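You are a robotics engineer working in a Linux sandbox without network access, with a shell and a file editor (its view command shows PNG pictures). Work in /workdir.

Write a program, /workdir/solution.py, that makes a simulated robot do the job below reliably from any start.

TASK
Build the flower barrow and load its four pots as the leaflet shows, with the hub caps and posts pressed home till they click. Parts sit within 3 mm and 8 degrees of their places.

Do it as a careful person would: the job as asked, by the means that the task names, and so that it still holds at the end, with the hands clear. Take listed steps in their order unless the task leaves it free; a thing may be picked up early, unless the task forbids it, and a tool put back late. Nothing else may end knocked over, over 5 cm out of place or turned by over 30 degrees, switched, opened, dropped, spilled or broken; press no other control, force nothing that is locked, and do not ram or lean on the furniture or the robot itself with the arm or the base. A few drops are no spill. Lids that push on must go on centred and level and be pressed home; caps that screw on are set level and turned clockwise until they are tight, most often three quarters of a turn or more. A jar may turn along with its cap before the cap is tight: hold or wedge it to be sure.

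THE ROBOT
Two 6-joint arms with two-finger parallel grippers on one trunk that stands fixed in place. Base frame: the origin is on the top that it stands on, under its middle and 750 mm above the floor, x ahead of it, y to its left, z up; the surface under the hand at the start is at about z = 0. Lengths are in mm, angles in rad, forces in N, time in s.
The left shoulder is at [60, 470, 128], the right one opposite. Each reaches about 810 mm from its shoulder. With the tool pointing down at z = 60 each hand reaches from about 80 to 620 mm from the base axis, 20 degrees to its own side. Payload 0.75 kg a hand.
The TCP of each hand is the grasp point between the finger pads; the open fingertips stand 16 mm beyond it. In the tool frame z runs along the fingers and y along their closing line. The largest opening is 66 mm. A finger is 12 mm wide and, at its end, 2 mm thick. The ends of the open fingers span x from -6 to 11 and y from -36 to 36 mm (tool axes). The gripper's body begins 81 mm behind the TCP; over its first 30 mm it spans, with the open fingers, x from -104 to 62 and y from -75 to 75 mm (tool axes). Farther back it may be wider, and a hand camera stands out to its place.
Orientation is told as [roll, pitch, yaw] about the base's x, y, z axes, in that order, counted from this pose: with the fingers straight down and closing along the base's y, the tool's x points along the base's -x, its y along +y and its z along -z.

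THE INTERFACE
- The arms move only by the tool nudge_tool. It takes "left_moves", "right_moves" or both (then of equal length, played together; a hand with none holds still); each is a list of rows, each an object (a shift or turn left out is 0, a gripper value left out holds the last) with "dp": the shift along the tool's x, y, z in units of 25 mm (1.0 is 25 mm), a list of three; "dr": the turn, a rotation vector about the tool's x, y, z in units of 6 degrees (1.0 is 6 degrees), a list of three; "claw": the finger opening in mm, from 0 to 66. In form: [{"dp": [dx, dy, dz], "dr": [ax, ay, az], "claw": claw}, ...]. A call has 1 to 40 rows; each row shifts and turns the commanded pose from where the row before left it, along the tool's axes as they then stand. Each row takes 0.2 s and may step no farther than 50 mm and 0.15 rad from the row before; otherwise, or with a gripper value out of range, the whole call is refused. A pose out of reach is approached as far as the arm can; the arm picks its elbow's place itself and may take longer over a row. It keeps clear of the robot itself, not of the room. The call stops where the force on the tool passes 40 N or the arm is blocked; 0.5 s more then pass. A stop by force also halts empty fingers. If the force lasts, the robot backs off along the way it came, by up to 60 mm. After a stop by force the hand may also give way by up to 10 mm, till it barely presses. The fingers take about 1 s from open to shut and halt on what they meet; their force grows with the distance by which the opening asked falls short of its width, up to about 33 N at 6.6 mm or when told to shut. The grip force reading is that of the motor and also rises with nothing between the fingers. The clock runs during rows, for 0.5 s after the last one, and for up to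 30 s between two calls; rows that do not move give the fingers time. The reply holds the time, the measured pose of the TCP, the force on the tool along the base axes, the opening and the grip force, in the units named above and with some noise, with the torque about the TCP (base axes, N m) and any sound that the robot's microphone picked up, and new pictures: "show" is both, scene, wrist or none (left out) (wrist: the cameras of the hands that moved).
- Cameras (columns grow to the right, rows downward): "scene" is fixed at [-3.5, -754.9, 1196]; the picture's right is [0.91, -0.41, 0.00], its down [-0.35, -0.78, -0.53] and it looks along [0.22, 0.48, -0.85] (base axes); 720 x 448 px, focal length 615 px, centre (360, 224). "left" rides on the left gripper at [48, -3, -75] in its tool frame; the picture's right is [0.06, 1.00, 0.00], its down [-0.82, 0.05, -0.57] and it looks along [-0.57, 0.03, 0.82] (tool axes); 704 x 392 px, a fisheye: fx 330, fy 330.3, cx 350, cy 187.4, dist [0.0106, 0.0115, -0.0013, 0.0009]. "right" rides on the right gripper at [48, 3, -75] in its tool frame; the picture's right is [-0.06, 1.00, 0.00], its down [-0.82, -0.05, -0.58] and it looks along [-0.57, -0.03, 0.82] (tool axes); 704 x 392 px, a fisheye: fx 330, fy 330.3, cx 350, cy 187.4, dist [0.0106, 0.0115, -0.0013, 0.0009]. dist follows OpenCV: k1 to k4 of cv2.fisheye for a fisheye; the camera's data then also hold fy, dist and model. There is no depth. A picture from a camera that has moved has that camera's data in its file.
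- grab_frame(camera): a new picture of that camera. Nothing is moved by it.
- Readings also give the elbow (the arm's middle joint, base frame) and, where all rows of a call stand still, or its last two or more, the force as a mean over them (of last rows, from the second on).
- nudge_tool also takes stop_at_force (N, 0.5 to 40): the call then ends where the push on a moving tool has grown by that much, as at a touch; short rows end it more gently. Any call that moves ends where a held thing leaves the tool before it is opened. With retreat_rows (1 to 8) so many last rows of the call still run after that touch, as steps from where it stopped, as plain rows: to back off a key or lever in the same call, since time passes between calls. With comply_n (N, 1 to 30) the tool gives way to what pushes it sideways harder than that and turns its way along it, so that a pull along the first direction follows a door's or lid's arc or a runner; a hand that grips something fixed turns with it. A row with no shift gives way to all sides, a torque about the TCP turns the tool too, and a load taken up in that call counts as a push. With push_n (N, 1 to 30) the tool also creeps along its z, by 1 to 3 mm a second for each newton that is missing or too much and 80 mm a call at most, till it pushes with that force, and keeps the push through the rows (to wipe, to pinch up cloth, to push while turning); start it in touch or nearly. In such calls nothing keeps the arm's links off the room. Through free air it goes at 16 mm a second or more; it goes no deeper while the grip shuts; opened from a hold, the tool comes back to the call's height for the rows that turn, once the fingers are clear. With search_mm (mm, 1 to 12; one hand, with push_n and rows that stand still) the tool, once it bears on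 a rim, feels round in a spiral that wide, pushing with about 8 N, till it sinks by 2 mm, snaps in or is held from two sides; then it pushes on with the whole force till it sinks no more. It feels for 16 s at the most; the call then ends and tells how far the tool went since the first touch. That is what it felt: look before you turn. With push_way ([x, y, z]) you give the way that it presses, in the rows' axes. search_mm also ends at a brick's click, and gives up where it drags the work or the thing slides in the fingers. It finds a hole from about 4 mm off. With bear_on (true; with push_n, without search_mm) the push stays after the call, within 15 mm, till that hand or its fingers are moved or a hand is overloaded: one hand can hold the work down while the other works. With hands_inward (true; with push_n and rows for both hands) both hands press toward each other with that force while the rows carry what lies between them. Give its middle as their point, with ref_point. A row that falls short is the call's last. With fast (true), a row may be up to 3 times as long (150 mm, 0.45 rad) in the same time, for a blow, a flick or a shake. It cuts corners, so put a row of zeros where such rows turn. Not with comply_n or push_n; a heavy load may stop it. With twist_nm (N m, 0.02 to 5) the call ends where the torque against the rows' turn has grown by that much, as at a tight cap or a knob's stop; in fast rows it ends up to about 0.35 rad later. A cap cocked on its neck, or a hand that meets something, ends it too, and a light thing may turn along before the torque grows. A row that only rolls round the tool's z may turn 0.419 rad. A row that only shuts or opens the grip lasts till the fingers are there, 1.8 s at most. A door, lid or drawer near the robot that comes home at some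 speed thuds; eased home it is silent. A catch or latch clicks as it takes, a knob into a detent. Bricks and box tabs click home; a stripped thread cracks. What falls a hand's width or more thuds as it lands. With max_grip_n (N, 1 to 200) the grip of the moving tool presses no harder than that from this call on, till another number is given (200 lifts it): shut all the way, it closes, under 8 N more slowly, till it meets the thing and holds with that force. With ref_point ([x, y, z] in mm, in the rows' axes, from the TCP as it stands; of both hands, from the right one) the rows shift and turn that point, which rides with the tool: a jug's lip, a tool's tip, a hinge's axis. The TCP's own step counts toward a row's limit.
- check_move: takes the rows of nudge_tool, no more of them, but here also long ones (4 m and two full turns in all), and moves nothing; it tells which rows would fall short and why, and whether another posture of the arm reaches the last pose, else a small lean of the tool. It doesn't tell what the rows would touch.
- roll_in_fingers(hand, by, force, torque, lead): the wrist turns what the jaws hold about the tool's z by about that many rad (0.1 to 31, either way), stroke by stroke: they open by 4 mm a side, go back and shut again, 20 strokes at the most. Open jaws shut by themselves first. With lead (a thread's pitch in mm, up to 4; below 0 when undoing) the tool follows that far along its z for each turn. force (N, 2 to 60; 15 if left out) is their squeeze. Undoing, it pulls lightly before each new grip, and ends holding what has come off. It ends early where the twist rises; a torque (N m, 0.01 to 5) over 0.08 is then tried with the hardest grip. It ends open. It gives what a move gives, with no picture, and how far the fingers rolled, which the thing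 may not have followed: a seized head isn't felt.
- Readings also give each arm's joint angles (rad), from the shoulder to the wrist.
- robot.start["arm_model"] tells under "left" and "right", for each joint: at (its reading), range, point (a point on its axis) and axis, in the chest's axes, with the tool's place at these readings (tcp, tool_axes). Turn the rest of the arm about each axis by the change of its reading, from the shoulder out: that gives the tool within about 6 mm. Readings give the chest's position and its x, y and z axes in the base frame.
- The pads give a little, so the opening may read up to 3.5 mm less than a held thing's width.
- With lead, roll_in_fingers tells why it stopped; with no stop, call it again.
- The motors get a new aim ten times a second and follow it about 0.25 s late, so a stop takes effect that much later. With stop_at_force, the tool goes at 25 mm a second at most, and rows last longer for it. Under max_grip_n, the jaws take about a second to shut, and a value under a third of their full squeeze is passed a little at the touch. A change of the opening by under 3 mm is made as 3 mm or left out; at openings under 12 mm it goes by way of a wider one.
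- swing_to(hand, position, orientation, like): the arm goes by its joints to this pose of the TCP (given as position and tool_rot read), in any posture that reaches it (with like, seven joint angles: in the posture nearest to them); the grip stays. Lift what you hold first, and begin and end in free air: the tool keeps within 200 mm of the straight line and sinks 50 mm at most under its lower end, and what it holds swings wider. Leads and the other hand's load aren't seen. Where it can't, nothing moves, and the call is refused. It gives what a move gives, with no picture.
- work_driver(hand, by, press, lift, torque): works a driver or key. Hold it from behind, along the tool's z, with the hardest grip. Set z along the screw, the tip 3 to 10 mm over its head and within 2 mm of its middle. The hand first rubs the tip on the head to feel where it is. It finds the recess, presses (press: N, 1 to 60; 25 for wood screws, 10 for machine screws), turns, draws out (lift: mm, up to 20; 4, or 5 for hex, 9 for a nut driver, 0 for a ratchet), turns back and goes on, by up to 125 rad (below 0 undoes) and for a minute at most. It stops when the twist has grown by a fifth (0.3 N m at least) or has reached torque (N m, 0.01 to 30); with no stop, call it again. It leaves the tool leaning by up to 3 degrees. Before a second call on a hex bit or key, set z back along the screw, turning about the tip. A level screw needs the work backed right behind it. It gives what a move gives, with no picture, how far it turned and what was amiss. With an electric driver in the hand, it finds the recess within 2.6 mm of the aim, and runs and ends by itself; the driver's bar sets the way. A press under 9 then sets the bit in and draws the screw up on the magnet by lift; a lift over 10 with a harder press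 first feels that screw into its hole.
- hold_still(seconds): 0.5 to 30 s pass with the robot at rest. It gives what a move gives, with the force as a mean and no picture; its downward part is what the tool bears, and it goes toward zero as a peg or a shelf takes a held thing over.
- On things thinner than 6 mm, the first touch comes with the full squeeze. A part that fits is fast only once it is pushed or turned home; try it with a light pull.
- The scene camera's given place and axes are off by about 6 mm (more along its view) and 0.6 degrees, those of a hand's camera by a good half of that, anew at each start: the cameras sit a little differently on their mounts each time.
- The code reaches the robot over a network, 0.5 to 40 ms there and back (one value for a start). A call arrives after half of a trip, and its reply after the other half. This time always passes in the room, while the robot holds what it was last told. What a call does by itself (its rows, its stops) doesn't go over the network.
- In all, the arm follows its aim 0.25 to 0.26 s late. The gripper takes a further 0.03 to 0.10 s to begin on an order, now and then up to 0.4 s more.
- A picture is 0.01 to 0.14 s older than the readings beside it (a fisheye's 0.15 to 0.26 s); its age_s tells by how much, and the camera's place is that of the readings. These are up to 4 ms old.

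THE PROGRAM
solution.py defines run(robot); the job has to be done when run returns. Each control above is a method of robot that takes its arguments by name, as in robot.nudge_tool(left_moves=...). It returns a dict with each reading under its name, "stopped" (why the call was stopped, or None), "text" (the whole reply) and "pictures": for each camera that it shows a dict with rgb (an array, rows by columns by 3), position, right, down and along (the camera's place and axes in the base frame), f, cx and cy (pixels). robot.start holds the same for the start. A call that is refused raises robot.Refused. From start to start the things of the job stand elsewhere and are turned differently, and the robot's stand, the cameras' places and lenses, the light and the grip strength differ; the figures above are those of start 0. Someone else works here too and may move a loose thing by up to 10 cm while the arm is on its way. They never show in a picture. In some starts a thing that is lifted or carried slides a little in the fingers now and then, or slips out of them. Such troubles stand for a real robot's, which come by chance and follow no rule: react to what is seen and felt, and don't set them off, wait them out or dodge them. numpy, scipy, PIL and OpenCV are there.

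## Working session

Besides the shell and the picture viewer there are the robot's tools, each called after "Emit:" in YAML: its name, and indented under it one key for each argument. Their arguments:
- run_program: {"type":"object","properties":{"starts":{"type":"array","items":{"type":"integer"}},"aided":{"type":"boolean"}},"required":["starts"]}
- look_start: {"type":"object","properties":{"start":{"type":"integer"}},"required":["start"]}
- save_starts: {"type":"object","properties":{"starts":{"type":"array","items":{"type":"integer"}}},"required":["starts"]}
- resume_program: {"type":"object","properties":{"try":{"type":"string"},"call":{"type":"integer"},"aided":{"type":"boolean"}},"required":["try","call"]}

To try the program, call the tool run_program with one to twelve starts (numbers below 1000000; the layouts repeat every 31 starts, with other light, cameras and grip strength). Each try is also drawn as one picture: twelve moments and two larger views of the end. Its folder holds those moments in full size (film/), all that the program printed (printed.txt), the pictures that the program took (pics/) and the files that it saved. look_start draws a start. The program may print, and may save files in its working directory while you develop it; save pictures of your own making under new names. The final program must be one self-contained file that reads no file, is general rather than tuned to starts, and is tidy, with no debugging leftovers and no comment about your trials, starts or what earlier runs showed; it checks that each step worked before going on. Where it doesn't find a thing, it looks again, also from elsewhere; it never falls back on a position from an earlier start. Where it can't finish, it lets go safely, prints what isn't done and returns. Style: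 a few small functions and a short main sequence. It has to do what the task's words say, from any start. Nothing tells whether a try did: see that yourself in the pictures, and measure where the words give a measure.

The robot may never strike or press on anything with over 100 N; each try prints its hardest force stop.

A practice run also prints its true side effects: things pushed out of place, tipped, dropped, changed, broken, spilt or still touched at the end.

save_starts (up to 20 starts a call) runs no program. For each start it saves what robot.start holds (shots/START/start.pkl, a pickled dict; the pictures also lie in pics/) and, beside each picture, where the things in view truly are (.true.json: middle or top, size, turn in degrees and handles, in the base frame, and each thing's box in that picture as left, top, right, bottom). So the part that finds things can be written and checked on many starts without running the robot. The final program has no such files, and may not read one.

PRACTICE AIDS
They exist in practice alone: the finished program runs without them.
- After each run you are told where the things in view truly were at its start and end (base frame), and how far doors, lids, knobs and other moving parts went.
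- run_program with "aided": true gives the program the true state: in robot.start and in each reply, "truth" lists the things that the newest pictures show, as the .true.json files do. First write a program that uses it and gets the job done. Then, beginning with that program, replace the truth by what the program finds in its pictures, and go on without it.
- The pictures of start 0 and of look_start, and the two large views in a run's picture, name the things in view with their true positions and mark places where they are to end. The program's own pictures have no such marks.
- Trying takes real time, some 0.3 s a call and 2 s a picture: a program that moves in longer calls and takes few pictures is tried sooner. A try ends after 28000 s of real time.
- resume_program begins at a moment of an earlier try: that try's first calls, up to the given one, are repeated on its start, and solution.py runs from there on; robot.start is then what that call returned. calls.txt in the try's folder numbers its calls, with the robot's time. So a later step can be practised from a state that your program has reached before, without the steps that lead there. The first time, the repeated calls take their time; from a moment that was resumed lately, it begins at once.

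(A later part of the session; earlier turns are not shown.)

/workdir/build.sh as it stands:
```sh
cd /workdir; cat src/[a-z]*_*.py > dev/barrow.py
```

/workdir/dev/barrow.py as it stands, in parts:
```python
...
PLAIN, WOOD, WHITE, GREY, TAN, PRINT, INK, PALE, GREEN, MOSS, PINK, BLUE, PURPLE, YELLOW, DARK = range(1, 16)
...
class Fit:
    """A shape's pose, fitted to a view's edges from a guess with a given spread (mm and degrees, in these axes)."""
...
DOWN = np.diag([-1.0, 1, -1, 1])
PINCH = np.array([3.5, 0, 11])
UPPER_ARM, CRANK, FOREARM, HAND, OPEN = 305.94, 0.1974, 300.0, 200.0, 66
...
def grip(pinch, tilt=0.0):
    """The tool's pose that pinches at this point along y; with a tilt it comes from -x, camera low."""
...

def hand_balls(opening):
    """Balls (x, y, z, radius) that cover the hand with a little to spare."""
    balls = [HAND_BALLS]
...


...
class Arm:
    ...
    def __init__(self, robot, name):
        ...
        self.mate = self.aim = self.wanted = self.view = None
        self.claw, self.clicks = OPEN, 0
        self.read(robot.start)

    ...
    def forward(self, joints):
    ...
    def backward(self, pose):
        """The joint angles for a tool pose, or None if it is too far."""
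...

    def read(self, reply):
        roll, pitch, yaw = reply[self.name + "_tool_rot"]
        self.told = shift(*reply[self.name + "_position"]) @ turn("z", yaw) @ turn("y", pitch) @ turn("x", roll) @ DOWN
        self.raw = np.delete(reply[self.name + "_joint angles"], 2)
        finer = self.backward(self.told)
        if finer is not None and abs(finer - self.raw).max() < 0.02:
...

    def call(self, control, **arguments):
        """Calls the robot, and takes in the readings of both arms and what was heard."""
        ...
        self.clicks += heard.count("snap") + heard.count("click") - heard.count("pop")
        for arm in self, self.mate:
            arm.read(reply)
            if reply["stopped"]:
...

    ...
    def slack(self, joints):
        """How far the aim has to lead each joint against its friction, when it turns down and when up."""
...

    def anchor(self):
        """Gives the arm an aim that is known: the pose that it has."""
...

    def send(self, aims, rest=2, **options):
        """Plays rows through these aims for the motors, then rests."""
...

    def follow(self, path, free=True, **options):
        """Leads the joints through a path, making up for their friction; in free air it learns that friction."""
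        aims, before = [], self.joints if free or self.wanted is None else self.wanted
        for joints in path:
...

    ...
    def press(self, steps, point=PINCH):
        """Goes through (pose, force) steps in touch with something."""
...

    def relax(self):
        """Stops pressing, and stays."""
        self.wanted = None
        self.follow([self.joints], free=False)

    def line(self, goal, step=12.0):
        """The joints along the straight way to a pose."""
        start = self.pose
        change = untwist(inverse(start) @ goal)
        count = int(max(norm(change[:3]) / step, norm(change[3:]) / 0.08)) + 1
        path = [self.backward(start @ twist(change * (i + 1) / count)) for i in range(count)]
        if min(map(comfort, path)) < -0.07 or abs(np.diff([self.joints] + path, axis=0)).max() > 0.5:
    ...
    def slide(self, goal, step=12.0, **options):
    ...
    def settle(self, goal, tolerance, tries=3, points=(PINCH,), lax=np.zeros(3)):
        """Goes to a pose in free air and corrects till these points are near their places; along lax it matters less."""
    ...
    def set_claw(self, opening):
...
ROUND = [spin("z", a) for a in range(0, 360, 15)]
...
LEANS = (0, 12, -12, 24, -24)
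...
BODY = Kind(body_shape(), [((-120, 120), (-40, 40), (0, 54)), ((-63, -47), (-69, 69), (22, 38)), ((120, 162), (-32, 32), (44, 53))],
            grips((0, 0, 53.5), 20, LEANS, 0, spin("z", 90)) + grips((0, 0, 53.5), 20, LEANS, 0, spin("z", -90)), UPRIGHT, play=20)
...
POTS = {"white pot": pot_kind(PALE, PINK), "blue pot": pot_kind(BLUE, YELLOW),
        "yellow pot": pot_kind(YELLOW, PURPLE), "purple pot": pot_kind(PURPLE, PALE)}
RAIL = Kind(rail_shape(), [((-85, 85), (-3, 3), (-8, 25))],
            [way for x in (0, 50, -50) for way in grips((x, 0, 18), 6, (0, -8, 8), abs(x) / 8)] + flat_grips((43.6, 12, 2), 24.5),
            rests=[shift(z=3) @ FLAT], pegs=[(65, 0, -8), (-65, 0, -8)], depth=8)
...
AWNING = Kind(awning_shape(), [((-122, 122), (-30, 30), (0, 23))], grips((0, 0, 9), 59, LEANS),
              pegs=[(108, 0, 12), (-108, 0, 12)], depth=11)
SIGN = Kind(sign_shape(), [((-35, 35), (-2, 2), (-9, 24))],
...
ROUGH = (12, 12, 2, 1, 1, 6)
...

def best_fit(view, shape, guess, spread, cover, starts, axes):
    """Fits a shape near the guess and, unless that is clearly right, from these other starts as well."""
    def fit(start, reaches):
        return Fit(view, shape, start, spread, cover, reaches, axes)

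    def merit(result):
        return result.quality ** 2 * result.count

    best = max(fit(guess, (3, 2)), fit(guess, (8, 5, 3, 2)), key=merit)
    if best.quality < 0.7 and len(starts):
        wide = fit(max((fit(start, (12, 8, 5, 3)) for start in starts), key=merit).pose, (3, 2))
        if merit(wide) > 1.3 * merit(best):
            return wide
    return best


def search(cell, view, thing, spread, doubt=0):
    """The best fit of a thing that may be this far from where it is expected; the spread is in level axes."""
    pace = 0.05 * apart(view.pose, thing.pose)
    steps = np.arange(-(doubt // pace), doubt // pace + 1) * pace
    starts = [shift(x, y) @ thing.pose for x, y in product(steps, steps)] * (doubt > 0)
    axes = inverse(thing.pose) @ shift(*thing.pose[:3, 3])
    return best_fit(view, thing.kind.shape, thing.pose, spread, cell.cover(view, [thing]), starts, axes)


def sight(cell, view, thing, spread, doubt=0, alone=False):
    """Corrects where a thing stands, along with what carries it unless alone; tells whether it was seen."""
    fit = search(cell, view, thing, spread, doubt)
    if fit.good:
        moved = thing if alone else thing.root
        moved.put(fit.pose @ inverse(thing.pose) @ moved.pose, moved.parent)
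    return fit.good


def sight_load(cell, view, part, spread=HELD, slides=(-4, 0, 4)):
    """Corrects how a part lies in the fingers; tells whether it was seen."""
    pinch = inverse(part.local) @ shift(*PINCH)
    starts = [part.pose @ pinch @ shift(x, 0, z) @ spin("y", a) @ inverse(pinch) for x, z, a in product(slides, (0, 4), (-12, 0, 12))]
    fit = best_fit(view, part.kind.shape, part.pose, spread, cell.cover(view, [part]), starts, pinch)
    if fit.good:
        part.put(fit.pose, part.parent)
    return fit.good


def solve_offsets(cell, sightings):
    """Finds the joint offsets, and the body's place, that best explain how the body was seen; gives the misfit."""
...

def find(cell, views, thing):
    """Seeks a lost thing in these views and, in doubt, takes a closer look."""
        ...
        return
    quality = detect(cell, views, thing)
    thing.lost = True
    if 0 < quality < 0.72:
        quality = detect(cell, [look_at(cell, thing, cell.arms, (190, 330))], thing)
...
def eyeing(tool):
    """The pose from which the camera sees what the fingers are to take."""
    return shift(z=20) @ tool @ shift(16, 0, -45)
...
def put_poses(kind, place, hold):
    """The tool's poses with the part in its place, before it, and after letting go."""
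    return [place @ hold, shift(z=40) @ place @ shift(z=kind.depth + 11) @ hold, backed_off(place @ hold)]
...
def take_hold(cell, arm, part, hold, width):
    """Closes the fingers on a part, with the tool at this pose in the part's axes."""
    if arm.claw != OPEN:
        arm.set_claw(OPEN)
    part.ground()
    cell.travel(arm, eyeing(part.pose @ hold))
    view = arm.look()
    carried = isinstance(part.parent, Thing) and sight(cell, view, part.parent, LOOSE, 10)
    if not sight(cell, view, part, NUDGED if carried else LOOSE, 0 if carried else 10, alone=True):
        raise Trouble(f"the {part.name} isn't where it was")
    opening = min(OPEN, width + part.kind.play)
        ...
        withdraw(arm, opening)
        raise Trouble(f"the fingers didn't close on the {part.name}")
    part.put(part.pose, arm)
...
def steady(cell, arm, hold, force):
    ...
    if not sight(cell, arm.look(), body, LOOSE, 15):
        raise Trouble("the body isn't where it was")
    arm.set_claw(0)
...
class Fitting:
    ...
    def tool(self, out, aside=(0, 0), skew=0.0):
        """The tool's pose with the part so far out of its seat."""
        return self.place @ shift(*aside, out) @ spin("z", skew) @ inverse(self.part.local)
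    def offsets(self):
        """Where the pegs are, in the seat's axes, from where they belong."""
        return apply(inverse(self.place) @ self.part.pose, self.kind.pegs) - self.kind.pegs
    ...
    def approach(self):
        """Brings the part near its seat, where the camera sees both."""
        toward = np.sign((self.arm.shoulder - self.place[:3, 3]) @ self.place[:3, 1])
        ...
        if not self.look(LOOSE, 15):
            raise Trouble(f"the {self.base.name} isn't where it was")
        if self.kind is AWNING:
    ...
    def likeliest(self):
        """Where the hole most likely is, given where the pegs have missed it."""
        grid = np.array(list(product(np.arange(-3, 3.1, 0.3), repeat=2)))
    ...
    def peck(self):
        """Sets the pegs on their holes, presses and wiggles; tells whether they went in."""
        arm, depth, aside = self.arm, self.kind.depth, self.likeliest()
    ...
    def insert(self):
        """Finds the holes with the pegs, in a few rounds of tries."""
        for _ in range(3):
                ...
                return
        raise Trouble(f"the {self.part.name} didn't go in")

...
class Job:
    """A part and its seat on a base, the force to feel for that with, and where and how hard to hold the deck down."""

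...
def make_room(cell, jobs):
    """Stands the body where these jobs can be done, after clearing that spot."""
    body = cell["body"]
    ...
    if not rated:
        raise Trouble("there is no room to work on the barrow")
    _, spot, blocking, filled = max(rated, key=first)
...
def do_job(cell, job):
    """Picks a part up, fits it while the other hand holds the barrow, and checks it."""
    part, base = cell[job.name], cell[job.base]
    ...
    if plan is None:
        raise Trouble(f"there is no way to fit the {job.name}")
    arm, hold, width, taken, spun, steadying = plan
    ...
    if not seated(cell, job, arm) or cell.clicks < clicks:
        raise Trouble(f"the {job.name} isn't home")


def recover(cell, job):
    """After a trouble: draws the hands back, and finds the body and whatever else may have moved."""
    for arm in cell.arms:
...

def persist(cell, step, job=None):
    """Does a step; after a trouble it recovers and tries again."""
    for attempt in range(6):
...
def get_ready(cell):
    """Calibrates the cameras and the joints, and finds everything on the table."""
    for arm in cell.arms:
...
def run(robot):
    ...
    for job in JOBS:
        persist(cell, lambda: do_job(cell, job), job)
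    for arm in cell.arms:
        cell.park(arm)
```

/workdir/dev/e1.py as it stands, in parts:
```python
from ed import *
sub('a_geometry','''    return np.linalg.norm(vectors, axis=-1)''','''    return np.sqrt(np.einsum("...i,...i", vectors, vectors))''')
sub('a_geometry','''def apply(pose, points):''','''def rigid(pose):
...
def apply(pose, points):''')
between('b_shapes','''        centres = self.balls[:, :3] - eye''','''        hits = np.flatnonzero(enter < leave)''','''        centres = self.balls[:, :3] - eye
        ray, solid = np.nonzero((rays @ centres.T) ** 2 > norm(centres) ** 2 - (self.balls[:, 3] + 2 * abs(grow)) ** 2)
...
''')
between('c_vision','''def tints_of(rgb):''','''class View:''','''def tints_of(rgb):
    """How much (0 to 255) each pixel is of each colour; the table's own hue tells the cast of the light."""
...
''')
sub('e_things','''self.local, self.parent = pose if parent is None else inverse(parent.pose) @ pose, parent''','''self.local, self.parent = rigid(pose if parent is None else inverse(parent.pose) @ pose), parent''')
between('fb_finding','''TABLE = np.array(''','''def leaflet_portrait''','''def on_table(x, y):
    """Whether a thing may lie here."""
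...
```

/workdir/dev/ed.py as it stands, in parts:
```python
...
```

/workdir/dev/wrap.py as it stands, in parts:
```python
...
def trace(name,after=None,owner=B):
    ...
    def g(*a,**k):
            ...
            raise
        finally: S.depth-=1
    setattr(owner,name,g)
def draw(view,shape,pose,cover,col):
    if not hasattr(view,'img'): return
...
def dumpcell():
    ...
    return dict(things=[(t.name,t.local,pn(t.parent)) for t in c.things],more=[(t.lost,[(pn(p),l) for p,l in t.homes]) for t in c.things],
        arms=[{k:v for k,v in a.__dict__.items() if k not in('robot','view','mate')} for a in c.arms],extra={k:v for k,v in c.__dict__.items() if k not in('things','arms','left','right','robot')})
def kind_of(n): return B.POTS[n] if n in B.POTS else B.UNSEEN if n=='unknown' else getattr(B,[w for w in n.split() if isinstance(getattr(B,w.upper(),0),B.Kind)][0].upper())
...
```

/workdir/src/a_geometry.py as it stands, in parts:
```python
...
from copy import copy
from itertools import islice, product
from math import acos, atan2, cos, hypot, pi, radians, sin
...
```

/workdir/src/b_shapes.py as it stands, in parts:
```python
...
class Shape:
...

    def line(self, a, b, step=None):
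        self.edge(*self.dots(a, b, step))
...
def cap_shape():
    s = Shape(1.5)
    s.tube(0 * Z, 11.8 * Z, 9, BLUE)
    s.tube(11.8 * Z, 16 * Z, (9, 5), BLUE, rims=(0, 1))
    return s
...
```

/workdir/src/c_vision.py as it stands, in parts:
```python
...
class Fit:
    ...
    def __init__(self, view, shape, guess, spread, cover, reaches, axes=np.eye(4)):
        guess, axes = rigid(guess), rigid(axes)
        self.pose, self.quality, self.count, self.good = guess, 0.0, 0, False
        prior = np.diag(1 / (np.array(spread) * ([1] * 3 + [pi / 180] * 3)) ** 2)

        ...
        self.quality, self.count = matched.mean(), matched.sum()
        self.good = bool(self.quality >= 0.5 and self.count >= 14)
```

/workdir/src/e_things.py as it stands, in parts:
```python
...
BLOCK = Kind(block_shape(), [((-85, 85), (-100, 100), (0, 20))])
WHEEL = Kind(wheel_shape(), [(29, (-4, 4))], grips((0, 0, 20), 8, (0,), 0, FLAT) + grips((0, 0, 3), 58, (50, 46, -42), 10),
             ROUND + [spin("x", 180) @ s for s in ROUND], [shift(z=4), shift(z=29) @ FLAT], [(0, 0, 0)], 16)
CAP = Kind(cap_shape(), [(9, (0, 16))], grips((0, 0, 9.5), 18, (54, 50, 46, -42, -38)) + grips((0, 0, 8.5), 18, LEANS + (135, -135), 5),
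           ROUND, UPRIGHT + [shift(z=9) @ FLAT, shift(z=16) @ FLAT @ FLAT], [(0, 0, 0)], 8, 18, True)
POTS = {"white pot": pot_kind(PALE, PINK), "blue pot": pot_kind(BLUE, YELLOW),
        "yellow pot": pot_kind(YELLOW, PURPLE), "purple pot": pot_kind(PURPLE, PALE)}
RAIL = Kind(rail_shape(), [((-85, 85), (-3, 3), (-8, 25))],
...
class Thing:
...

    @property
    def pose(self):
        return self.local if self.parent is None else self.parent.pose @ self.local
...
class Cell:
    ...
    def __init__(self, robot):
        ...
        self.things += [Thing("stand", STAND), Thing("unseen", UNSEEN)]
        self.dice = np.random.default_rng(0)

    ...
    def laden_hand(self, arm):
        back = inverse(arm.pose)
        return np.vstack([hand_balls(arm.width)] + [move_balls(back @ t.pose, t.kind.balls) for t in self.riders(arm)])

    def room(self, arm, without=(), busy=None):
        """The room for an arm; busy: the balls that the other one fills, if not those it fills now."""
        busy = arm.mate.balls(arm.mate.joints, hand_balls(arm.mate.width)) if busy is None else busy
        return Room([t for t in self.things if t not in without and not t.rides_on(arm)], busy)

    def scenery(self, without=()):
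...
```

View /workdir/v/a.png

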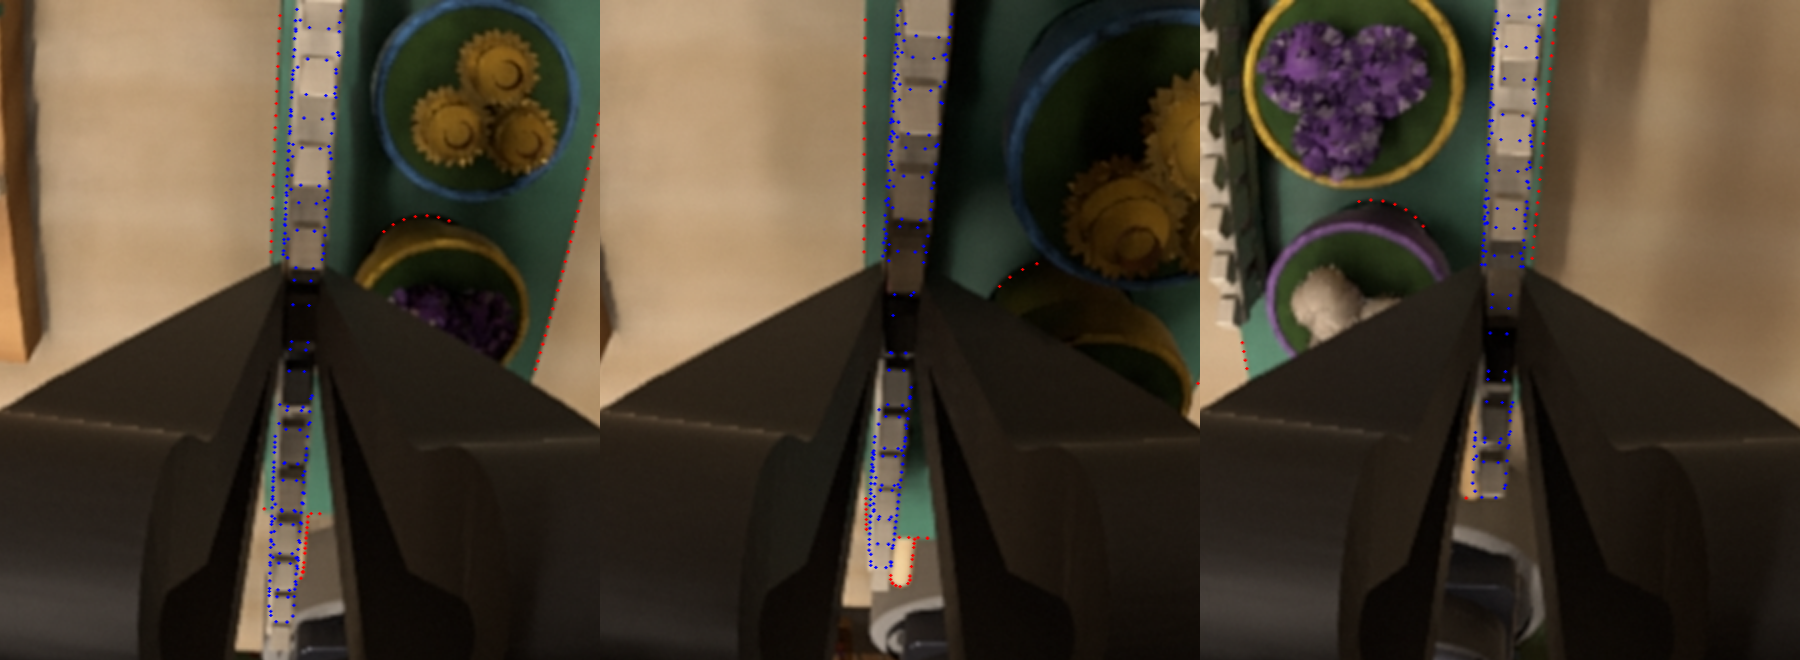

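```bash
cd /workdir/dev; cat > e2.py <<'E'
from ed import *
sub('a_geometry','from itertools import','from functools import cache\nfrom itertools import')
sub('b_shapes','''    s.tube(0 * Z, 11.8 * Z, 9, BLUE)
    s.tube(11.8 * Z, 16 * Z, (9, 5), BLUE, rims=(0, 1))''','''    s.tube(0 * Z, 11.8 * Z, 8.9, BLUE)
    s.tube(11.8 * Z, 16 * Z, (8.9, 5), BLUE, rims=(0, 1))''')
sub('d_arm','def hand_balls(opening):','@cache\ndef hand_balls(opening):')
sub('d_arm','''        self.claw, self.clicks = OPEN, 0
''','''        self.claw, self.clicks, self.shunned = OPEN, 0, []
''')
sub('d_arm','''        self.raw = np.delete(reply[self.name + "_joint angles"], 2)
''','''        self.posture = list(reply[self.name + "_joint angles"])
        self.raw = np.delete(self.posture, 2)
''')
between('d_arm','''        for arm in self, self.mate:
            arm.read(reply)''','''    @property
    def joints''','''        fault = reply["stopped"] or "out of reach" in reply["text"] and "short of its goal"
        for arm in self, self.mate:
            arm.read(reply)
            arm.aim = None if fault else arm.aim
        if fault:
            raise Trouble(f"the {self.name} arm was {fault}")
        return reply

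''')
between('d_arm','''    def anchor(self):''','''    def send(''','''    def relax(self):
        """Stops pressing and stays where it is, with an aim that is known."""
        self.aim, self.wanted = self.forward(self.raw + self.slack(self.joints).mean(0)), None
        rot = self.aim @ DOWN
        angles = [atan2(rot[2, 1], rot[2, 2]), atan2(-rot[2, 0], hypot(rot[0, 0], rot[1, 0])), heading(rot)]
        try:
            self.call("swing_to", hand=self.name, position=self.aim[:3, 3].tolist(), orientation=angles, like=self.posture)
        except Trouble:
            self.aim = self.told

''')
sub('d_arm','''        aims, before = [], self.joints if free''','''        if self.aim is None:
            self.relax()
        aims, before = [], self.joints if free''')
between('d_arm','''    def relax(self):
        """Stops pressing, and stays."""''','''    def line(self''','''    def push(self, way, force, rows=10, **options):
        """Creeps along a direction till the tool pushes with this force."""
        self.aim = None
        self.send([], rows, push_n=force, push_way=(way @ self.pose[:3, :3]).tolist(), **options)

''')
sub('e_things','''grips((0, 0, 3), 58, (50, 46, -42), 10)''','''grips((0, 0, 3.5), 58, (50, 45), 10)''')
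sub('e_things','''grips((0, 0, 9.5), 18, (54, 50, 46, -42, -38)) + grips((0, 0, 8.5), 18, LEANS + (135, -135), 5)''','''grips((0, 0, 11.5), 18, (54, 50, 46)) + grips((0, 0, 9), 18, LEANS + (135, -135), 5)''')
sub('e_things','hand_balls(arm.width)]','hand_balls(round(arm.width))]')
sub('e_things','hand_balls(arm.mate.width))','hand_balls(round(arm.mate.width)))')
sub('e_things','''    def room(self, arm, without=(), busy=None):
        """The room for an arm; busy: the balls that the other one fills, if not those it fills now."""
        busy = arm.mate.balls(arm.mate.joints, hand_balls(round(arm.mate.width))) if busy is None else busy
        return Room([t for t in self.things if t not in without and not t.rides_on(arm)], busy)
''','''    def room(self, arm):
        return Room([t for t in self.things if not t.rides_on(arm)], arm.mate.filled([arm.mate.pose], arm.mate.width))

    def standing(self, without=()):
        """The things that no hand holds."""
        return [t for t in self.things if t.root.parent is None and not any(map(t.rides_on, without))]
''')
sub('d_arm','''    def read(self, reply):''','''    def filled(self, tools, opening):
        """The balls that the arm fills at these tool poses."""
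        return np.vstack([self.balls(self.backward(tool), hand_balls(min(OPEN, round(opening)))) for tool in tools])

    def read(self, reply):''')

between('fa_seeing','def best_fit(','def sight(','''def best_fit(view, shape, guess, spread, cover, starts, axes):
    """Fits a shape near the guess and, while that isn't clearly right, from these ever wider groups of starts."""
    def fit(start, reaches):
        return Fit(view, shape, start, spread, cover, reaches, axes)

    def merit(result):
        return result.quality ** 2 * result.count

    best = max(fit(guess, (3, 2)), fit(guess, (8, 5, 3, 2)), key=merit)
    for enough, group in zip((0.7, 0.55), starts):
        if best.quality < enough and not best.hidden:
            wide = fit(max((fit(guess @ axes @ start @ inverse(axes), (12, 8, 5, 3)) for start in group), key=merit).pose, (3, 2))
            best = wide if merit(wide) > 1.3 * merit(best) else best
    return best


def search(cell, view, thing, spread, doubt=0):
    """The best fit of a thing that may be this far from where it is expected; the spread is in level axes."""
    pace = 0.05 * apart(view.pose, thing.pose)
    steps = np.arange(-(doubt // pace), doubt // pace + 1) * pace
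    starts = [[shift(x, y) @ spin("z", a) for x, y, a in product(steps, steps, turns)] for turns in ((0,), (-6, 6)) if doubt]
    axes = inverse(thing.pose) @ shift(*thing.pose[:3, 3])
    return best_fit(view, thing.kind.shape, thing.pose, spread, cell.cover(view, [thing]), starts, axes)


''')
between('fa_seeing','def sight(','def solve_offsets','''def sight(cell, view, thing, spread, doubt=0, alone=False):
    """Corrects where a thing stands, along with what carries it unless alone; gives the fit."""
    fit = search(cell, view, thing, spread, doubt)
    if fit.good:
        moved = thing if alone else thing.root
        moved.put(fit.pose @ inverse(thing.pose) @ moved.pose, moved.parent)
    return fit


def sight_load(cell, view, part, spread=HELD, slides=(4, 9)):
    """Corrects how a part lies in the fingers, where it may have slid and turned; gives the fit."""
    starts = [[shift(x, 0, z) @ spin("y", a) for x, z, a in product((-far, 0, far), (-far, 0, far), np.arange(-1, 1.1, 4 / far) * far * 3)]
              for far in slides]
    fit = best_fit(view, part.kind.shape, part.pose, spread, cell.cover(view, [part]), starts, inverse(part.local) @ shift(*PINCH))
    if fit.good:
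        part.put(fit.pose, part.parent)
    return fit


''')
sub('c_vision','''        self.pose, self.quality, self.count, self.good = guess, 0.0, 0, False
''','''        self.pose, self.quality, self.count, self.good, self.hidden = guess, 0.0, 0, False, True
''')
sub('c_vision','''        self.good = bool(self.quality >= 0.5 and self.count >= 14)''','''        self.good, self.hidden = self.quality >= 0.5 and self.count >= 14, len(matched) < 24''')
sub('fb_finding','''    quality = detect(cell, views, thing)
    thing.lost = True
''','''    thing.lost = not any(thing.pose[2, 3] > -500 and still_there(cell, view, thing) for view in views[-1:])
    if not thing.lost:
        return
    quality = detect(cell, views, thing)
    thing.lost = True
''')
sub('fb_finding','''def find(cell, views, thing):''','''def still_there(cell, view, thing):
    """Tells whether a thing is plainly seen about where it was last."""
    fit = search(cell, view, thing, SEATED if thing.parent else ROUGH)
    if fit.quality > 0.72 and fit.count > 50:
        thing.put(fit.pose, thing.parent)
        return True
    return False


def find(cell, views, thing):''')
sub('fb_finding','''    thing.lost = not any(thing.pose[2, 3] > -500 and still_there(cell, view, thing) for view in views[-1:])
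    if not thing.lost:
        return
''','''    if still_there(cell, views[-1], thing):
        thing.lost = False
        return
''')
E
python e2.py
cat > ../src/g_skills.py <<'E'
# ---------------------------------------------------------------- handling

def backed_off(tool, share=1.0):
    return shift(z=22 * share) @ tool @ shift(z=-28 * share)


def eyeing(tool):
    """The pose from which the camera sees what the fingers are to take."""
    return shift(z=20) @ tool @ shift(16, 0, -45)


def take_poses(tool):
    return [tool, backed_off(tool, 0.5), eyeing(tool)]


def put_poses(kind, place, hold):
    """The tool's poses with the part in its place, before it, and after letting go."""
    return [place @ hold, shift(z=40) @ place @ shift(z=kind.depth + 11) @ hold, backed_off(place @ hold)]


def ease(arm, room, poses, opening):
    """How well the hand can take these poses, by clearance, joint range and past troubles; below 0 it can't."""
    joints = [arm.backward(pose) for pose in poses] if poses[0][2, 2] < -0.4 else [None]
    room_to_move = min(map(comfort, joints))
    if room_to_move < 0 or abs(np.diff(joints, axis=0)).max() > 0.7:
        return -1.0
    hand, gap = hand_balls(min(OPEN, round(opening))), 14.0
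    for q in joints:
        balls = arm.balls(q, hand)
        gap = min(gap, room.gap(balls, fine=True, table=False))
        if gap < 0 or (balls[:, 2] < balls[:, 3] - 1).any():
            return -1.0
    troubles = sum(norm(joints[0] - other) < 0.5 for other in arm.shunned)
    return (gap + 30 * min(room_to_move, 0.45) - 4 * poses[0][2, 2]) * 0.7 ** troubles


def take_hold(cell, arm, part, hold, width):
    """Closes the fingers on a part, with the tool at this pose in the part's axes."""
    if arm.claw != OPEN:
        arm.set_claw(OPEN)
    part.ground()
    cell.travel(arm, eyeing(part.pose @ hold))
    view = arm.look()
    carried = isinstance(part.parent, Thing) and sight(cell, view, part.parent, LOOSE, 10).good
    if not sight(cell, view, part, NUDGED if carried else LOOSE, 5 if carried else 10, alone=True).good:
        raise Trouble(f"the {part.name} isn't where it was")
    opening = min(OPEN, width + part.kind.play)
    if opening < OPEN:
        arm.set_claw(opening)
    arm.settle(backed_off(part.pose @ hold, 0.45), 2, 2, lax=Z)
    arm.settle(part.pose @ hold, 1.6, 3)
    arm.set_claw(0)
    if not max(0.5, width - 5) < arm.width < width + 4:
        withdraw(arm, opening)
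        raise Trouble(f"the fingers didn't close on the {part.name}")
    part.put(part.pose, arm)
    part.local = shift(y=-apply(part.local @ hold, PINCH)[1]) @ part.local


def lift(arm):
    arm.slide(shift(z=14) @ arm.pose, 4, free=False, rest=0)
    arm.slide(shift(z=25) @ arm.pose)


def withdraw(arm, opening):
    arm.set_claw(min(OPEN, opening))
    arm.slide(backed_off(arm.pose, 0.5), 6, free=False, rest=0)
    arm.slide(backed_off(arm.pose, 0.8))


def set_down(cell, arm, thing, spot):
    def tool(height):
        return shift(z=height) @ spot @ inverse(thing.local)

    cell.travel(arm, tool(22))
    sight_load(cell, arm.look(), thing)
    arm.settle(tool(6), 2.5, 2)
    arm.slide(tool(-1.5), 3, free=False)
    thing.put(shift(*(thing.pose - spot)[:2, 3]) @ spot, None)
    withdraw(arm, arm.width + 7)


def steady(cell, arm, hold, force):
    """Presses on the deck with shut fingertips, and keeps pressing."""
    body = cell["body"]
    if arm.claw != OPEN:
        arm.set_claw(OPEN)
    cell.travel(arm, backed_off(body.pose @ hold, 1.5))
    if not sight(cell, arm.look(), body, LOOSE, 15).good:
        raise Trouble("the body isn't where it was")
    arm.set_claw(0)
    arm.settle(shift(z=8) @ body.pose @ hold, 2.5, 2)
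    arm.slide(body.pose @ hold, 3, free=False, rest=0)
    arm.push(-Z, force, 12, bear_on=True)


class Fitting:
    """A part on its way into its seat on a base."""

    def __init__(self, cell, job):
        self.cell, self.job, self.part, self.base = cell, job, cell[job.name], cell[job.base]
        self.kind, self.misses, self.witnessed = self.part.kind, [], False
        self.clicks = sum(cell[j.name].kind.snaps for j in JOBS[:JOBS.index(job) + 1])

    @property
    def arm(self):
        return self.part.parent

    @property
    def place(self):
        return self.base.pose @ self.job.seat

    @property
    def inward(self):
        return -self.place[:3, 2]

    @property
    def pegs(self):
        return apply(self.part.local, self.kind.pegs)

    @property
    def clicked(self):
        """Whether all push fits up to this one have been heard to click home."""
        return self.cell.clicks >= self.clicks

    def tool(self, out, aside=(0, 0), skew=0.0):
        """The tool's pose with the part so far out of its seat."""
        return self.place @ shift(*aside, out) @ spin("z", skew) @ inverse(self.part.local)

    def offsets(self):
        """Where the pegs are, in the seat's axes, from where they belong."""
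        return apply(inverse(self.place) @ self.part.pose, self.kind.pegs) - self.kind.pegs

    def entered(self):
        offsets, upright = self.offsets(), -self.inward @ self.part.pose[:3, 2] > 0.95
        return upright and offsets[:, 2].max() < self.kind.depth - 3.5 and norm(offsets[:, :2]).max() < 4

    def lodged(self):
        """Tells whether the part, left to itself, has its pegs in their holes; it is then given the axes of its seat."""
        if self.part.parent in self.cell.arms:
            return False
        self.part.local = self.part.local @ max(self.kind.spins, key=lambda s: (inverse(self.place) @ self.part.pose @ s).trace())
        if self.entered():
            self.part.put(self.part.pose, self.base)
        return self.entered()

    def look(self):
        """Corrects how the part lies in the fingers and where the base is."""
        view = self.arm.look()
        held = sight_load(self.cell, view, self.part, *[(0.1, 0.4, 0.1, 1.5, 0.1, 1), ()] * self.witnessed)
        base = sight(self.cell, view, self.base, NUDGED)
        if base.quality < 0.65:
            base = sight(self.cell, view, self.base, LOOSE, 16)
        if not (base.good or base.hidden):
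            raise Trouble(f"the {self.base.name} isn't where it was")
        return held.good

    def witness(self):
        """Has the other hand look across the part, which its own camera sees end on."""
        cell, across = self.cell, self.arm.pose[:3, 1]
        view = look_at(cell, self.part, [self.arm.mate], (200, 320), lambda tool: abs(across @ (tool @ self.arm.mount)[:3, 2]))
        fit = search(cell, view, self.base, ROUGH, 10)
        if fit.good:
            view.pose = self.base.pose @ inverse(fit.pose) @ view.pose
            self.witnessed = sight_load(cell, view, self.part, (5, 0.2, 2, 0.5, 4, 0.2), (4, 8)).good
        cell.park(self.arm.mate)

    def approach(self):
        """Brings the part near its seat, where the camera sees both."""
        toward = np.sign((self.arm.shoulder - self.place[:3, 3]) @ self.place[:3, 1])
        self.witnessed, self.misses = False, []
        self.cell.travel(self.arm, shift(z=32) @ self.tool(self.kind.depth + 11, (0, 75 * toward * (self.kind is AWNING))))
        view = self.arm.look()
        seen = sight_load(self.cell, view, self.part).good
        if not sight(self.cell, view, self.base, LOOSE, 16).good:
            raise Trouble(f"the {self.base.name} isn't where it was")
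        if self.kind is AWNING:
            self.arm.slide(self.tool(self.kind.depth + 30))
        if self.kind in (RAIL, SIGN):
            self.witness()
        if not (seen or self.witnessed):
            raise Trouble(f"the {self.part.name} lies askew in the fingers")

    def doubt(self):
        """How far off the pegs may be across their holes: most of all along the camera's sight."""
        ray = unit(apply(inverse(self.place), self.arm.view.pose[:3, 3]) - self.kind.pegs.mean(0))[:2]
        return 1.4 * np.eye(2) + np.outer(ray, ray)

    def likeliest(self):
        """Where the hole most likely is, given where the pegs have missed it."""
        grid = np.array(list(product(np.arange(-3.9, 4, 0.3), repeat=2)))
        odds = np.exp(-norm(grid @ np.linalg.inv(self.doubt())) ** 2 / 1.5)
        for miss in self.misses:
            odds *= 1 - 0.7 * np.exp(-norm(grid - miss) ** 2 / 1.5)
        return grid[odds.argmax()]

    def peck(self):
        """Sets the pegs on their holes, presses and wiggles; tells whether they went in."""
        arm, depth, aside = self.arm, self.kind.depth, self.likeliest()
        for out in (11, 7.5, 4.5):
            arm.slide(self.tool(depth + out, aside))
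        self.look()
        arm.settle(self.tool(depth + 2.5, aside), 0.9, 4, self.pegs, self.inward)
        touch, push = self.tool(depth - 2, aside), self.job.touch * self.inward
        arm.press([(self.tool(depth + 0.5, aside), 0 * push)] + [(touch, k * push) for k in (0, 0.3, 0.6, 1)], self.pegs.mean(0))
        tried = self.offsets()[:, :2].mean(0)
        if self.offsets()[:, 2].max() > depth - 4:
            skew = 1.2 * (len(self.kind.pegs) > 1)
            ring = [self.tool(depth - 2, aside + self.doubt() @ [cos(a), sin(a)], skew * sin(a * 1.5)) for a in np.arange(1, 13) * pi / 4]
            arm.press([(pose, push) for pose in ring + [touch]], self.pegs.mean(0))
        if self.kind.snaps and not self.entered():
            arm.push(self.inward, 7, 6, comply_n=2)
        if self.look() and self.entered() or self.kind.snaps and self.clicked:
            return True
        self.misses.append(tried)
        self.back_out()
        return False

    def back_out(self):
        """Draws the part clear of its seat, if it is near."""
        offsets = self.offsets()
        if norm(offsets).min() < self.kind.depth + 12:
            self.arm.relax()
            self.arm.slide(shift(*self.inward * min(-2, offsets[:, 2].min() - self.kind.depth - 6)) @ self.arm.pose, 4, free=False)

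    def insert(self):
        """Finds the holes with the pegs, in a few rounds of tries."""
        for _ in range(2):
            self.approach()
            if any(self.peck() for _ in range(4)):
                return
        raise Trouble(f"the {self.part.name} didn't go in")

    def push_home(self):
        """Pushes the part in, ever harder, till it is home and the push fits have clicked."""
        for attempt in range(3):
            self.arm.push(self.inward, 4 + 3 * attempt if self.clicked else 18 + 5 * attempt, comply_n=2)
            self.look()
            if self.clicked and (self.kind.snaps or self.offsets()[:, 2].max() < 1.5):
                break

    def let_go(self):
        arm = self.arm
        arm.relax()
        self.part.homes.append((self.base, self.job.seat))
        self.part.put(self.part.pose, self.base)
        withdraw(arm, arm.width + 7)

    def fit(self, lodged):
        """Takes the held part home and lets go; after a trouble it leaves the part clear of its seat, or home."""
        try:
            if not lodged:
                self.insert()
            self.push_home()
        except Trouble:
            if not (self.kind.snaps and self.clicked):
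                self.back_out()
                raise
        self.let_go()

    def seated(self, arm=None):
        """Looks whether the part sits in its place, first with this hand from where it is."""
        cell, part, kind = self.cell, self.part, self.kind
        for attempt in range(3):
            view = arm.look() if arm and not attempt else look_at(cell, part, [arm] if arm else cell.arms)
            if sight(cell, view, self.base, LOOSE, 10).good and sight(cell, view, part, SEATED, 6, alone=True).good:
                if abs(self.offsets()).max() < 2.2 and -self.inward @ part.pose[:3, 2] > cos(radians(5)):
                    part.local = self.job.seat
                    return True
        return False


E
cat > ../src/h_plans.py <<'E'
# ---------------------------------------------------------------- planning

class Job:
    """A part and its seat on a base, the force to feel for that with, and where and how hard to hold the deck down."""

    def __init__(self, name, seat, base="body", touch=7, steady_at=(), weight=14):
        self.name, self.seat, self.base, self.touch, self.steady_at, self.weight = name, seat, base, touch, steady_at, weight
        self.on_body = seat if base == "body" else AWNING_SEAT @ seat


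def on_axle(side, out):
    return shift(-55, side * out, 30) @ spin("x", -90 * side)


AWNING_SEAT = shift(z=147)
OVER_AXLE = ((-50, 0), (-50, 22), (-50, -22), (0, 0))
HANDLE_END = ((108, 0), (104, 26), (104, -26))
JOBS = [Job("wheel 1", on_axle(1, 56.3), touch=6, steady_at=OVER_AXLE, weight=18),
        Job("wheel 2", on_axle(-1, 56.3), touch=6, steady_at=OVER_AXLE, weight=18),
        Job("cap 1", on_axle(1, 60.5), touch=8, steady_at=OVER_AXLE, weight=25),
        Job("cap 2", on_axle(-1, 60.5), touch=8, steady_at=OVER_AXLE, weight=25),
        Job("white pot", shift(-75, 0, 45)), Job("blue pot", shift(-25, 0, 45)),
        Job("yellow pot", shift(25, 0, 45)), Job("purple pot", shift(75, 0, 45)),
        Job("rail 1", shift(0, -32, 54)), Job("rail 2", shift(0, 32, 54)),
        Job("post 1", shift(-108, 0, 54), steady_at=HANDLE_END), Job("post 2", shift(108, 0, 54)),
        Job("awning", AWNING_SEAT), Job("sign", shift(z=23), base="awning")]
NO_BALLS = np.zeros((0, 4))


class Way:
    """A way to handle a part: the arm and its hold, the part's spins where it is taken and put, and the other hand's hold."""

    def __init__(self, arm, hold, width, drawback):
        self.arm, self.hold, self.width, self.drawback = arm, hold, width, drawback
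        self.taken = self.put = np.eye(4)
        self.steadying = self.filled = None

    def rate_take(self, room, kind, pose):
        poses = [(take_poses(pose @ s @ self.hold), s) for s in kind.spins]
        score, self.taken = max(((ease(self.arm, room, tools, self.width + kind.play), s) for tools, s in poses), key=first)
        return score

    def puts(self, room, kind, place):
        """Yields (ease, spin) for each way round that the part can be put in its place."""
        for s in kind.spins:
            score = ease(self.arm, room, put_poses(kind, place, s @ self.hold), self.width + 7)
            if score >= 0:
                yield score, s

    def take(self, cell, part):
        """Takes hold of the part, which is given the axes that it will have in its place."""
        part.local = part.local @ self.taken @ inverse(self.put)
        if part.parent is not self.arm:
            take_hold(cell, self.arm, part, self.put @ self.hold, self.width)


def all_ways(cell, kind):
    return [Way(arm, *way) for arm, way in product(cell.arms, kind.grips)]


def takes(cell, part, without=()):
    """(ease, way) for each way to have a part in a hand."""
    if part.parent in cell.arms:
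        return [(30, Way(part.parent, inverse(part.local), part.parent.width, 0))]
    room = Room(cell.standing([part, *without]))
    ways = [(way.rate_take(room, part.kind, part.pose), way) for way in all_ways(cell, part.kind) if not cell.load(way.arm)]
    return [way for way in ways if way[0] >= 0]


def clearance(one, other):
    """The gap between the larger balls of two arms."""
    one, other = one[one[:, 3] > 4], other[other[:, 3] > 4]
    return (cdist(one[:, :3], other[:, :3]) - one[:, 3:] - other[:, 3]).min() - 6


class Site:
    """The body at a pose among other things."""

    def __init__(self, pose, things):
        self.pose, self.around, self.room = pose, Room(things), Room(things + [Thing("body", BODY, pose)])
        self.steadyings = cache(self.find_steadyings)

    def find_steadyings(self, arm, spots):
        """The ways, best first, to press on the deck at one of these spots: (ease, hold, balls that the arm fills)."""
        ways = []
        for (rank, (x, y)), tilt, s in product(enumerate(spots), (0, 20, -20, 38, -38), ROUND[::3]):
            hold = shift(x, y, 58.5 + abs(tilt) / 20) @ s @ grip((0, 0, 0), tilt)
            poses = [self.pose @ hold, backed_off(self.pose @ hold, 1.5)]
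            score = ease(arm, self.around, poses, 0) * (1 - rank / 12 - abs(tilt) / 200)
            if score > 0:
                ways.append((score, hold, arm.filled(poses, 0)))
        return sorted(ways, key=first, reverse=True) if spots else [(99, None, None)]

    def rate_fitting(self, job, kind, way, enough=99):
        """How well a part can be fitted this way, with the other hand's help; notes the best spin and help in the way."""
        best, place = -1.0, self.pose @ job.on_body
        for score, s in way.puts(self.room, kind, place):
            filled = way.arm.filled(put_poses(kind, place, s @ way.hold), way.width + 7) if score > best else None
            for its_score, hold, balls in self.steadyings(way.arm.mate, job.steady_at):
                joint_score = min(score, its_score)
                if joint_score <= best:
                    break
                joint_score = joint_score if hold is None else min(joint_score, 2 * clearance(filled, balls))
                if joint_score > max(0, best):
                    best, way.put, way.steadying, way.filled = joint_score, s, hold, filled
            if best > enough:
                break
        return best


def site_of(cell, job):
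    """The body where it stands. The fingers fit between the pots, so these don't count for a rail."""
    part, body = cell[job.name], cell["body"]
    pots = [cell[name] for name in POTS if part.kind is RAIL and cell[name].parent is body]
    return Site(body.pose, [thing for thing in cell.standing([part] + pots) if thing is not body])


def plan_job(cell, job, lodged):
    """The best way to take a part and fit it, or None."""
    part, site, ways = cell[job.name], site_of(cell, job), []
    for take, way in [(30, way) for way in all_ways(cell, part.kind)] if lodged else takes(cell, part):
        put = site.rate_fitting(job, part.kind, way)
        way.taken = way.put if lodged else way.taken
        if put >= 0:
            ways.append((min(take, put) + put / 4 - way.drawback, way))
    return max(ways, key=first, default=(0, None))[1]


def rate_site(site, jobs, takers):
    """How well the jobs can be done at a site, and the balls that the hands then fill."""
    scores, filled = [], []
    for job in jobs:
        kind, ways = takers[job.name]
        best = (-1.0, None)
        for way in ways:
            share = 1 - way.drawback / 80
            if best[0] < 22 * share:
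                best = max(best, (site.rate_fitting(job, kind, way, 24) * share, way.filled), key=first)
        if best[0] < 4:
            return -99, None
        scores.append(best[0])
        filled.append(best[1])
    return min(scores) + np.mean(scores) / 2, np.vstack(filled)


def takers_of(cell, job):
    """The part's kind, and the ways to hold it in its turn; those that need it moved first come last."""
    part, gone = cell[job.name], [cell["body"]] + [cell[j.name] for j in JOBS[:JOBS.index(job)]]
    direct = [way for score, way in takes(cell, part, gone) if score > 3]
    moved = [Way(way.arm, way.hold, way.width, way.drawback + 30) for way in all_ways(cell, part.kind)]
    return part.kind, sorted(direct + moved * (part.parent is None or not direct), key=lambda way: way.drawback)


def in_the_way(things, spot):
    barrow = Room([Thing("barrow", BARROW, spot)])
    return [t for t in things if t.parent is None and barrow.gap_to(t, t.pose) < (45 if t.kind is AWNING else 20)]


def make_room(cell, jobs):
    """Stands the body where these jobs can be done, after clearing that spot."""
    body = cell["body"]
    things, takers, rated = cell.standing([body]), {job.name: takers_of(cell, job) for job in jobs}, []
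    spots = [shift(x, y) @ spin("z", a) for x, y, a in product(range(170, 320, 20), range(-110, 71, 20), range(0, 360, 15))]
    spots.sort(key=lambda spot: norm((spot[:2, 3] - [230, 0]) * [1, 1.3]) + 90 * abs(spot[1, 0]))
    for spot in [level(body.pose)] + spots:
        blocking = in_the_way(things, spot)
        if all(t.kind.grips for t in blocking):
            score, filled = rate_site(Site(spot, [t for t in things if t not in blocking]), jobs, takers)
            if score > 0:
                rated.append((score - 4 * len(blocking) + 6 * (apart(spot, level(body.pose)) < 0.01), spot, blocking, filled))
        if len(rated) == 16:
            break
    if not rated:
        raise Trouble("there is no room to work on the barrow")
    _, spot, blocking, filled = max(rated, key=first)
    for thing in sorted(blocking, key=lambda t: t.kind is AWNING):
        if not carry(cell, thing, free_spots(cell, thing, spot, filled)):
            raise Trouble(f"the {thing.name} can't be moved out of the way")
    if apart(spot, level(body.pose)) > 0.01 and not carry(cell, body, [spot]):
        raise Trouble("the body can't be moved")


def free_spots(cell, thing, barrow_at, filled=NO_BALLS, near=(280, -260)):
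    """Yields poses, best first, in which a loose thing can lie clear of everything."""
    room = Room(cell.standing([thing]) + [Thing("barrow", BARROW, barrow_at)], filled)
    for rest in [rest for rest in thing.kind.rests if rest[2, 3] < 15]:
        turns = [0] if thing.kind.pegs.size == 3 and rest[2, 2] == 1 else range(0, 180, 30)
        spots = [shift(x, y) @ spin("z", a) @ rest for x, y, a in product(range(120, 500, 25), range(-440, 300, 25), turns)]
        spots = [(room.gap_to(thing, spot), spot) for spot in spots]
        yield from (spot for gap, spot in sorted(spots, key=lambda way: apart(way[1], shift(*near)) / 12 - min(60, way[0])) if gap > 25)


def carry(cell, thing, spots):
    """Picks a thing up and stands it on the first of these spots that can be reached; tells whether there was one."""
    room, ways = Room(cell.standing([thing])), takes(cell, thing)
    for spot in islice(spots, 200 * bool(ways)):
        puts = [(min(take, put) - way.drawback, way, s) for take, way in ways for put, s in way.puts(room, thing.kind, spot) if put > 3]
        if puts:
            _, way, way.put = max(puts, key=first)
            cell.park(way.arm.mate)
            way.take(cell, thing)
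            lift(way.arm)
            set_down(cell, way.arm, thing, spot)
            return True
    return False


def meeting_poses(giver, given, taken):
    """The poses of a part, in the air between the arms, at which hands with these two holds can meet."""
    down, across = unit(given[:3, 2] + taken[:3, 2]), unit(given[:3, 2] - taken[:3, 2]) * giver.side
    axes = np.eye(4)
    axes[:3, :3] = [np.cross(across, -down), across, -down]
    spots = (shift(220, 0, 170), shift(220, 0, 270), shift(240, -150, 170)) if abs(given[:3, 2] @ taken[:3, 2]) < 0.6 else ()
    return [spot @ spin("z", a) @ axes for spot, a in product(spots, (0, 25, -25))]


def hand_over(cell, part, wanted):
    """Passes a part to the other hand, which takes it in one of the wanted ways; tells whether that could be done."""
    room, kind, meetings = Room(cell.standing([part])), part.kind, []
    for (take, give), way, s in product(takes(cell, part), wanted, kind.spins[::len(kind.spins) // 12 + 1]):
        given, taken = give.taken @ give.hold, s @ way.hold
        if way.arm is give.arm.mate and norm(apply(given, PINCH) - apply(taken, PINCH)) > 30:
            for pose in meeting_poses(give.arm, given, taken):
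                giving, taking = [pose @ given, backed_off(pose @ given, 1.3)], take_poses(pose @ taken)
                score = min(take, ease(give.arm, room, giving, OPEN), ease(way.arm, room, taking, OPEN))
                if score > 0:
                    score = min(score, 12 + 2 * clearance(give.arm.filled(giving, give.width), way.arm.filled(taking, way.width)))
                    meetings.append((score - way.drawback / 2, score, give, way, taken, pose))
    _, score, give, way, taken, pose = max(meetings, key=first, default=[0] * 6)
    if score > 0:
        give.put = give.taken
        cell.park(way.arm)
        give.take(cell, part)
        lift(give.arm)
        cell.travel(give.arm, pose @ inverse(part.local))
        sight_load(cell, give.arm.look(), part)
        take_hold(cell, way.arm, part, taken, way.width)
        withdraw(give.arm, give.width + 16)
    return score > 0


def make_way(cell, job):
    """Lays the part elsewhere, passes it to the other hand or moves the barrow, so that a job becomes possible."""
    part, site, body = cell[job.name], site_of(cell, job), cell["body"]
    wanted = [way for way in all_ways(cell, part.kind) if site.rate_fitting(job, part.kind, way, 15) > 2]
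    if wanted:
        room, near = Room(cell.standing([part])), (200, np.mean([way.arm.shoulder[1] for way in wanted]) / 3)
        spots = free_spots(cell, part, body.pose, near=near) if part.kind not in (RAIL, SIGN) else ()
        if carry(cell, part, (spot for spot in spots if any(way.rate_take(room, part.kind, spot) > 10 for way in wanted))):
            return
    if not hand_over(cell, part, wanted):
        make_room(cell, JOBS[JOBS.index(job):])


E
cat > ../src/i_main.py <<'E'
# ---------------------------------------------------------------- building

def do_job(cell, job):
    """Picks a part up, fits it while the other hand holds the barrow, and checks it."""
    fitting, part = Fitting(cell, job), cell[job.name]
    if fitting.lodged() and fitting.clicked and fitting.seated():
        return
    lodged = fitting.lodged()
    way = plan_job(cell, job, lodged) or make_way(cell, job) or plan_job(cell, job, lodged := fitting.lodged())
    if way is None:
        raise Trouble(f"there is no way to fit the {job.name}")
    arm, helper = way.arm, way.arm.mate
    cell.park(helper)
    way.take(cell, part)
    if not lodged:
        lift(arm)
    if job.steady_at:
        if not lodged and clearance(helper.filled([cell["body"].pose @ way.steadying], OPEN), arm.filled([arm.pose], OPEN)) < 70:
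            cell.park(arm)
        steady(cell, helper, way.steadying, job.weight)
    part.ground() if lodged else fitting.base.ground()
    fitting.fit(lodged)
    if job.steady_at:
        helper.relax()
        withdraw(helper, 0)
        cell.park(helper)
    if not (fitting.seated(arm) and fitting.clicked):
        raise Trouble(f"the {job.name} isn't home")


def draw_back(cell):
    """Raises the hands and parks them; a part that has left the fingers counts as lost."""
    for arm in cell.arms:
        load = cell.load(arm)
        arm.relax()
        if load:
            arm.set_claw(0)
        if load and arm.width < 0.5:
            load.put(level(load.pose), None)
            load.lost = True
        higher = raised(arm, arm.joints, arm.pose[2, 3] + 45)
        if higher is not None and arm.pose[2, 3] < 250:
            arm.shunned.append(arm.joints)
            arm.follow(between(arm, [arm.joints, higher]), free=False)
        if not cell.load(arm):
            arm.set_claw(OPEN)
    for arm in cell.arms:
        cell.park(arm)


def recover(cell, job):
    """After a trouble: draws the hands back, and finds the body and whatever else may have moved."""
    draw_back(cell)
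    doubtful = [cell["body"]] + ([cell[job.name].root, cell[job.name]] if job else cell.handled[-1:])
    survey(cell, [t for t in cell.things if t.parent not in cell.arms and (t in doubtful or t.lost and t.pose[2, 3] > -500)])


def persist(cell, step, job=None):
    """Does a step; after a trouble it recovers and tries again."""
    for attempt in range(7):
        try:
            if attempt:
                recover(cell, job)
            return step()
        except Trouble:
            if attempt == 6:
                raise
        finally:
            pass


def get_ready(cell):
    """Calibrates the cameras and the joints, and finds everything on the table."""
    for arm in cell.arms:
        cell.park(arm)
        calibrate_mount(arm)
    survey(cell, [cell["body"]])
    persist(cell, lambda: calibrate_joints(cell))
    persist(cell, lambda: survey(cell, [cell[name] for name in ON_TABLE], 5))
    cell.things.remove(cell["unseen"])


def match_caps(cell):
    """Names the caps so that each lies toward the side of the barrow that it is for."""
    one, two = cell["cap 1"], cell["cap 2"]
    if (one.pose - two.pose)[:3, 3] @ cell["body"].pose[:3, 1] < 0:
        one.name, two.name = two.name, one.name


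def build(cell):
    get_ready(cell)
    persist(cell, lambda: make_room(cell, JOBS))
    match_caps(cell)
    for job in JOBS:
        persist(cell, lambda: do_job(cell, job), job)
        cell.done.append(job)


def run(robot):
    cell = Cell(robot)
    try:
        build(cell)
    except Trouble as trouble:
        print(f"Gave up, as {trouble}. Not done: {', '.join(job.name for job in JOBS if job not in cell.done)}.")
    for arm in cell.arms:
        cell.park(arm)
E
cat > e3.py <<'E'
from ed import *
sub('i_main','''        finally:
            pass
''','')
sub('i_main','''    part.ground() if lodged else fitting.base.ground()
''','''    fitting.base.ground()
''')
sub('i_main','''    doubtful = [cell["body"]] + ([cell[job.name].root, cell[job.name]] if job else cell.handled[-1:])
    survey(cell, [t for t in cell.things if t.parent not in cell.arms and (t in doubtful or t.lost and t.pose[2, 3] > -500)])''',
'''    doubtful = [cell["body"], cell.handled, cell.handled.root]
    survey(cell, [t for t in cell.standing() if t in doubtful or t.lost and t.pose[2, 3] > -500])''')
sub('i_main','def recover(cell, job):','def recover(cell):')
sub('i_main','recover(cell, job)','recover(cell)')
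sub('i_main','def persist(cell, step, job=None):','def persist(cell, step):')
sub('i_main','''persist(cell, lambda: do_job(cell, job), job)
        cell.done.append(job)''','''persist(cell, lambda: do_job(cell, job))
        cell.done.append(job)
        for arm in cell.arms:
            arm.shunned.clear()''')
sub('e_things','''        self.dice = np.random.default_rng(0)''','''        self.dice, self.done, self.handled = np.random.default_rng(0), [], self["body"]''')
sub('g_skills','''    part.ground()
    cell.travel(arm, eyeing''','''    part.ground()
    cell.handled = part
    cell.travel(arm, eyeing''')
sub('wrap'.join(['/workdir/dev/','.py']),"""if k not in('things','arms','left','right','robot')})""","""if k not in('things','arms','left','right','robot','done','handled')})""")
E
python e3.py; sh ../build.sh; python -c "import barrow"
```

```text
(no output)
```

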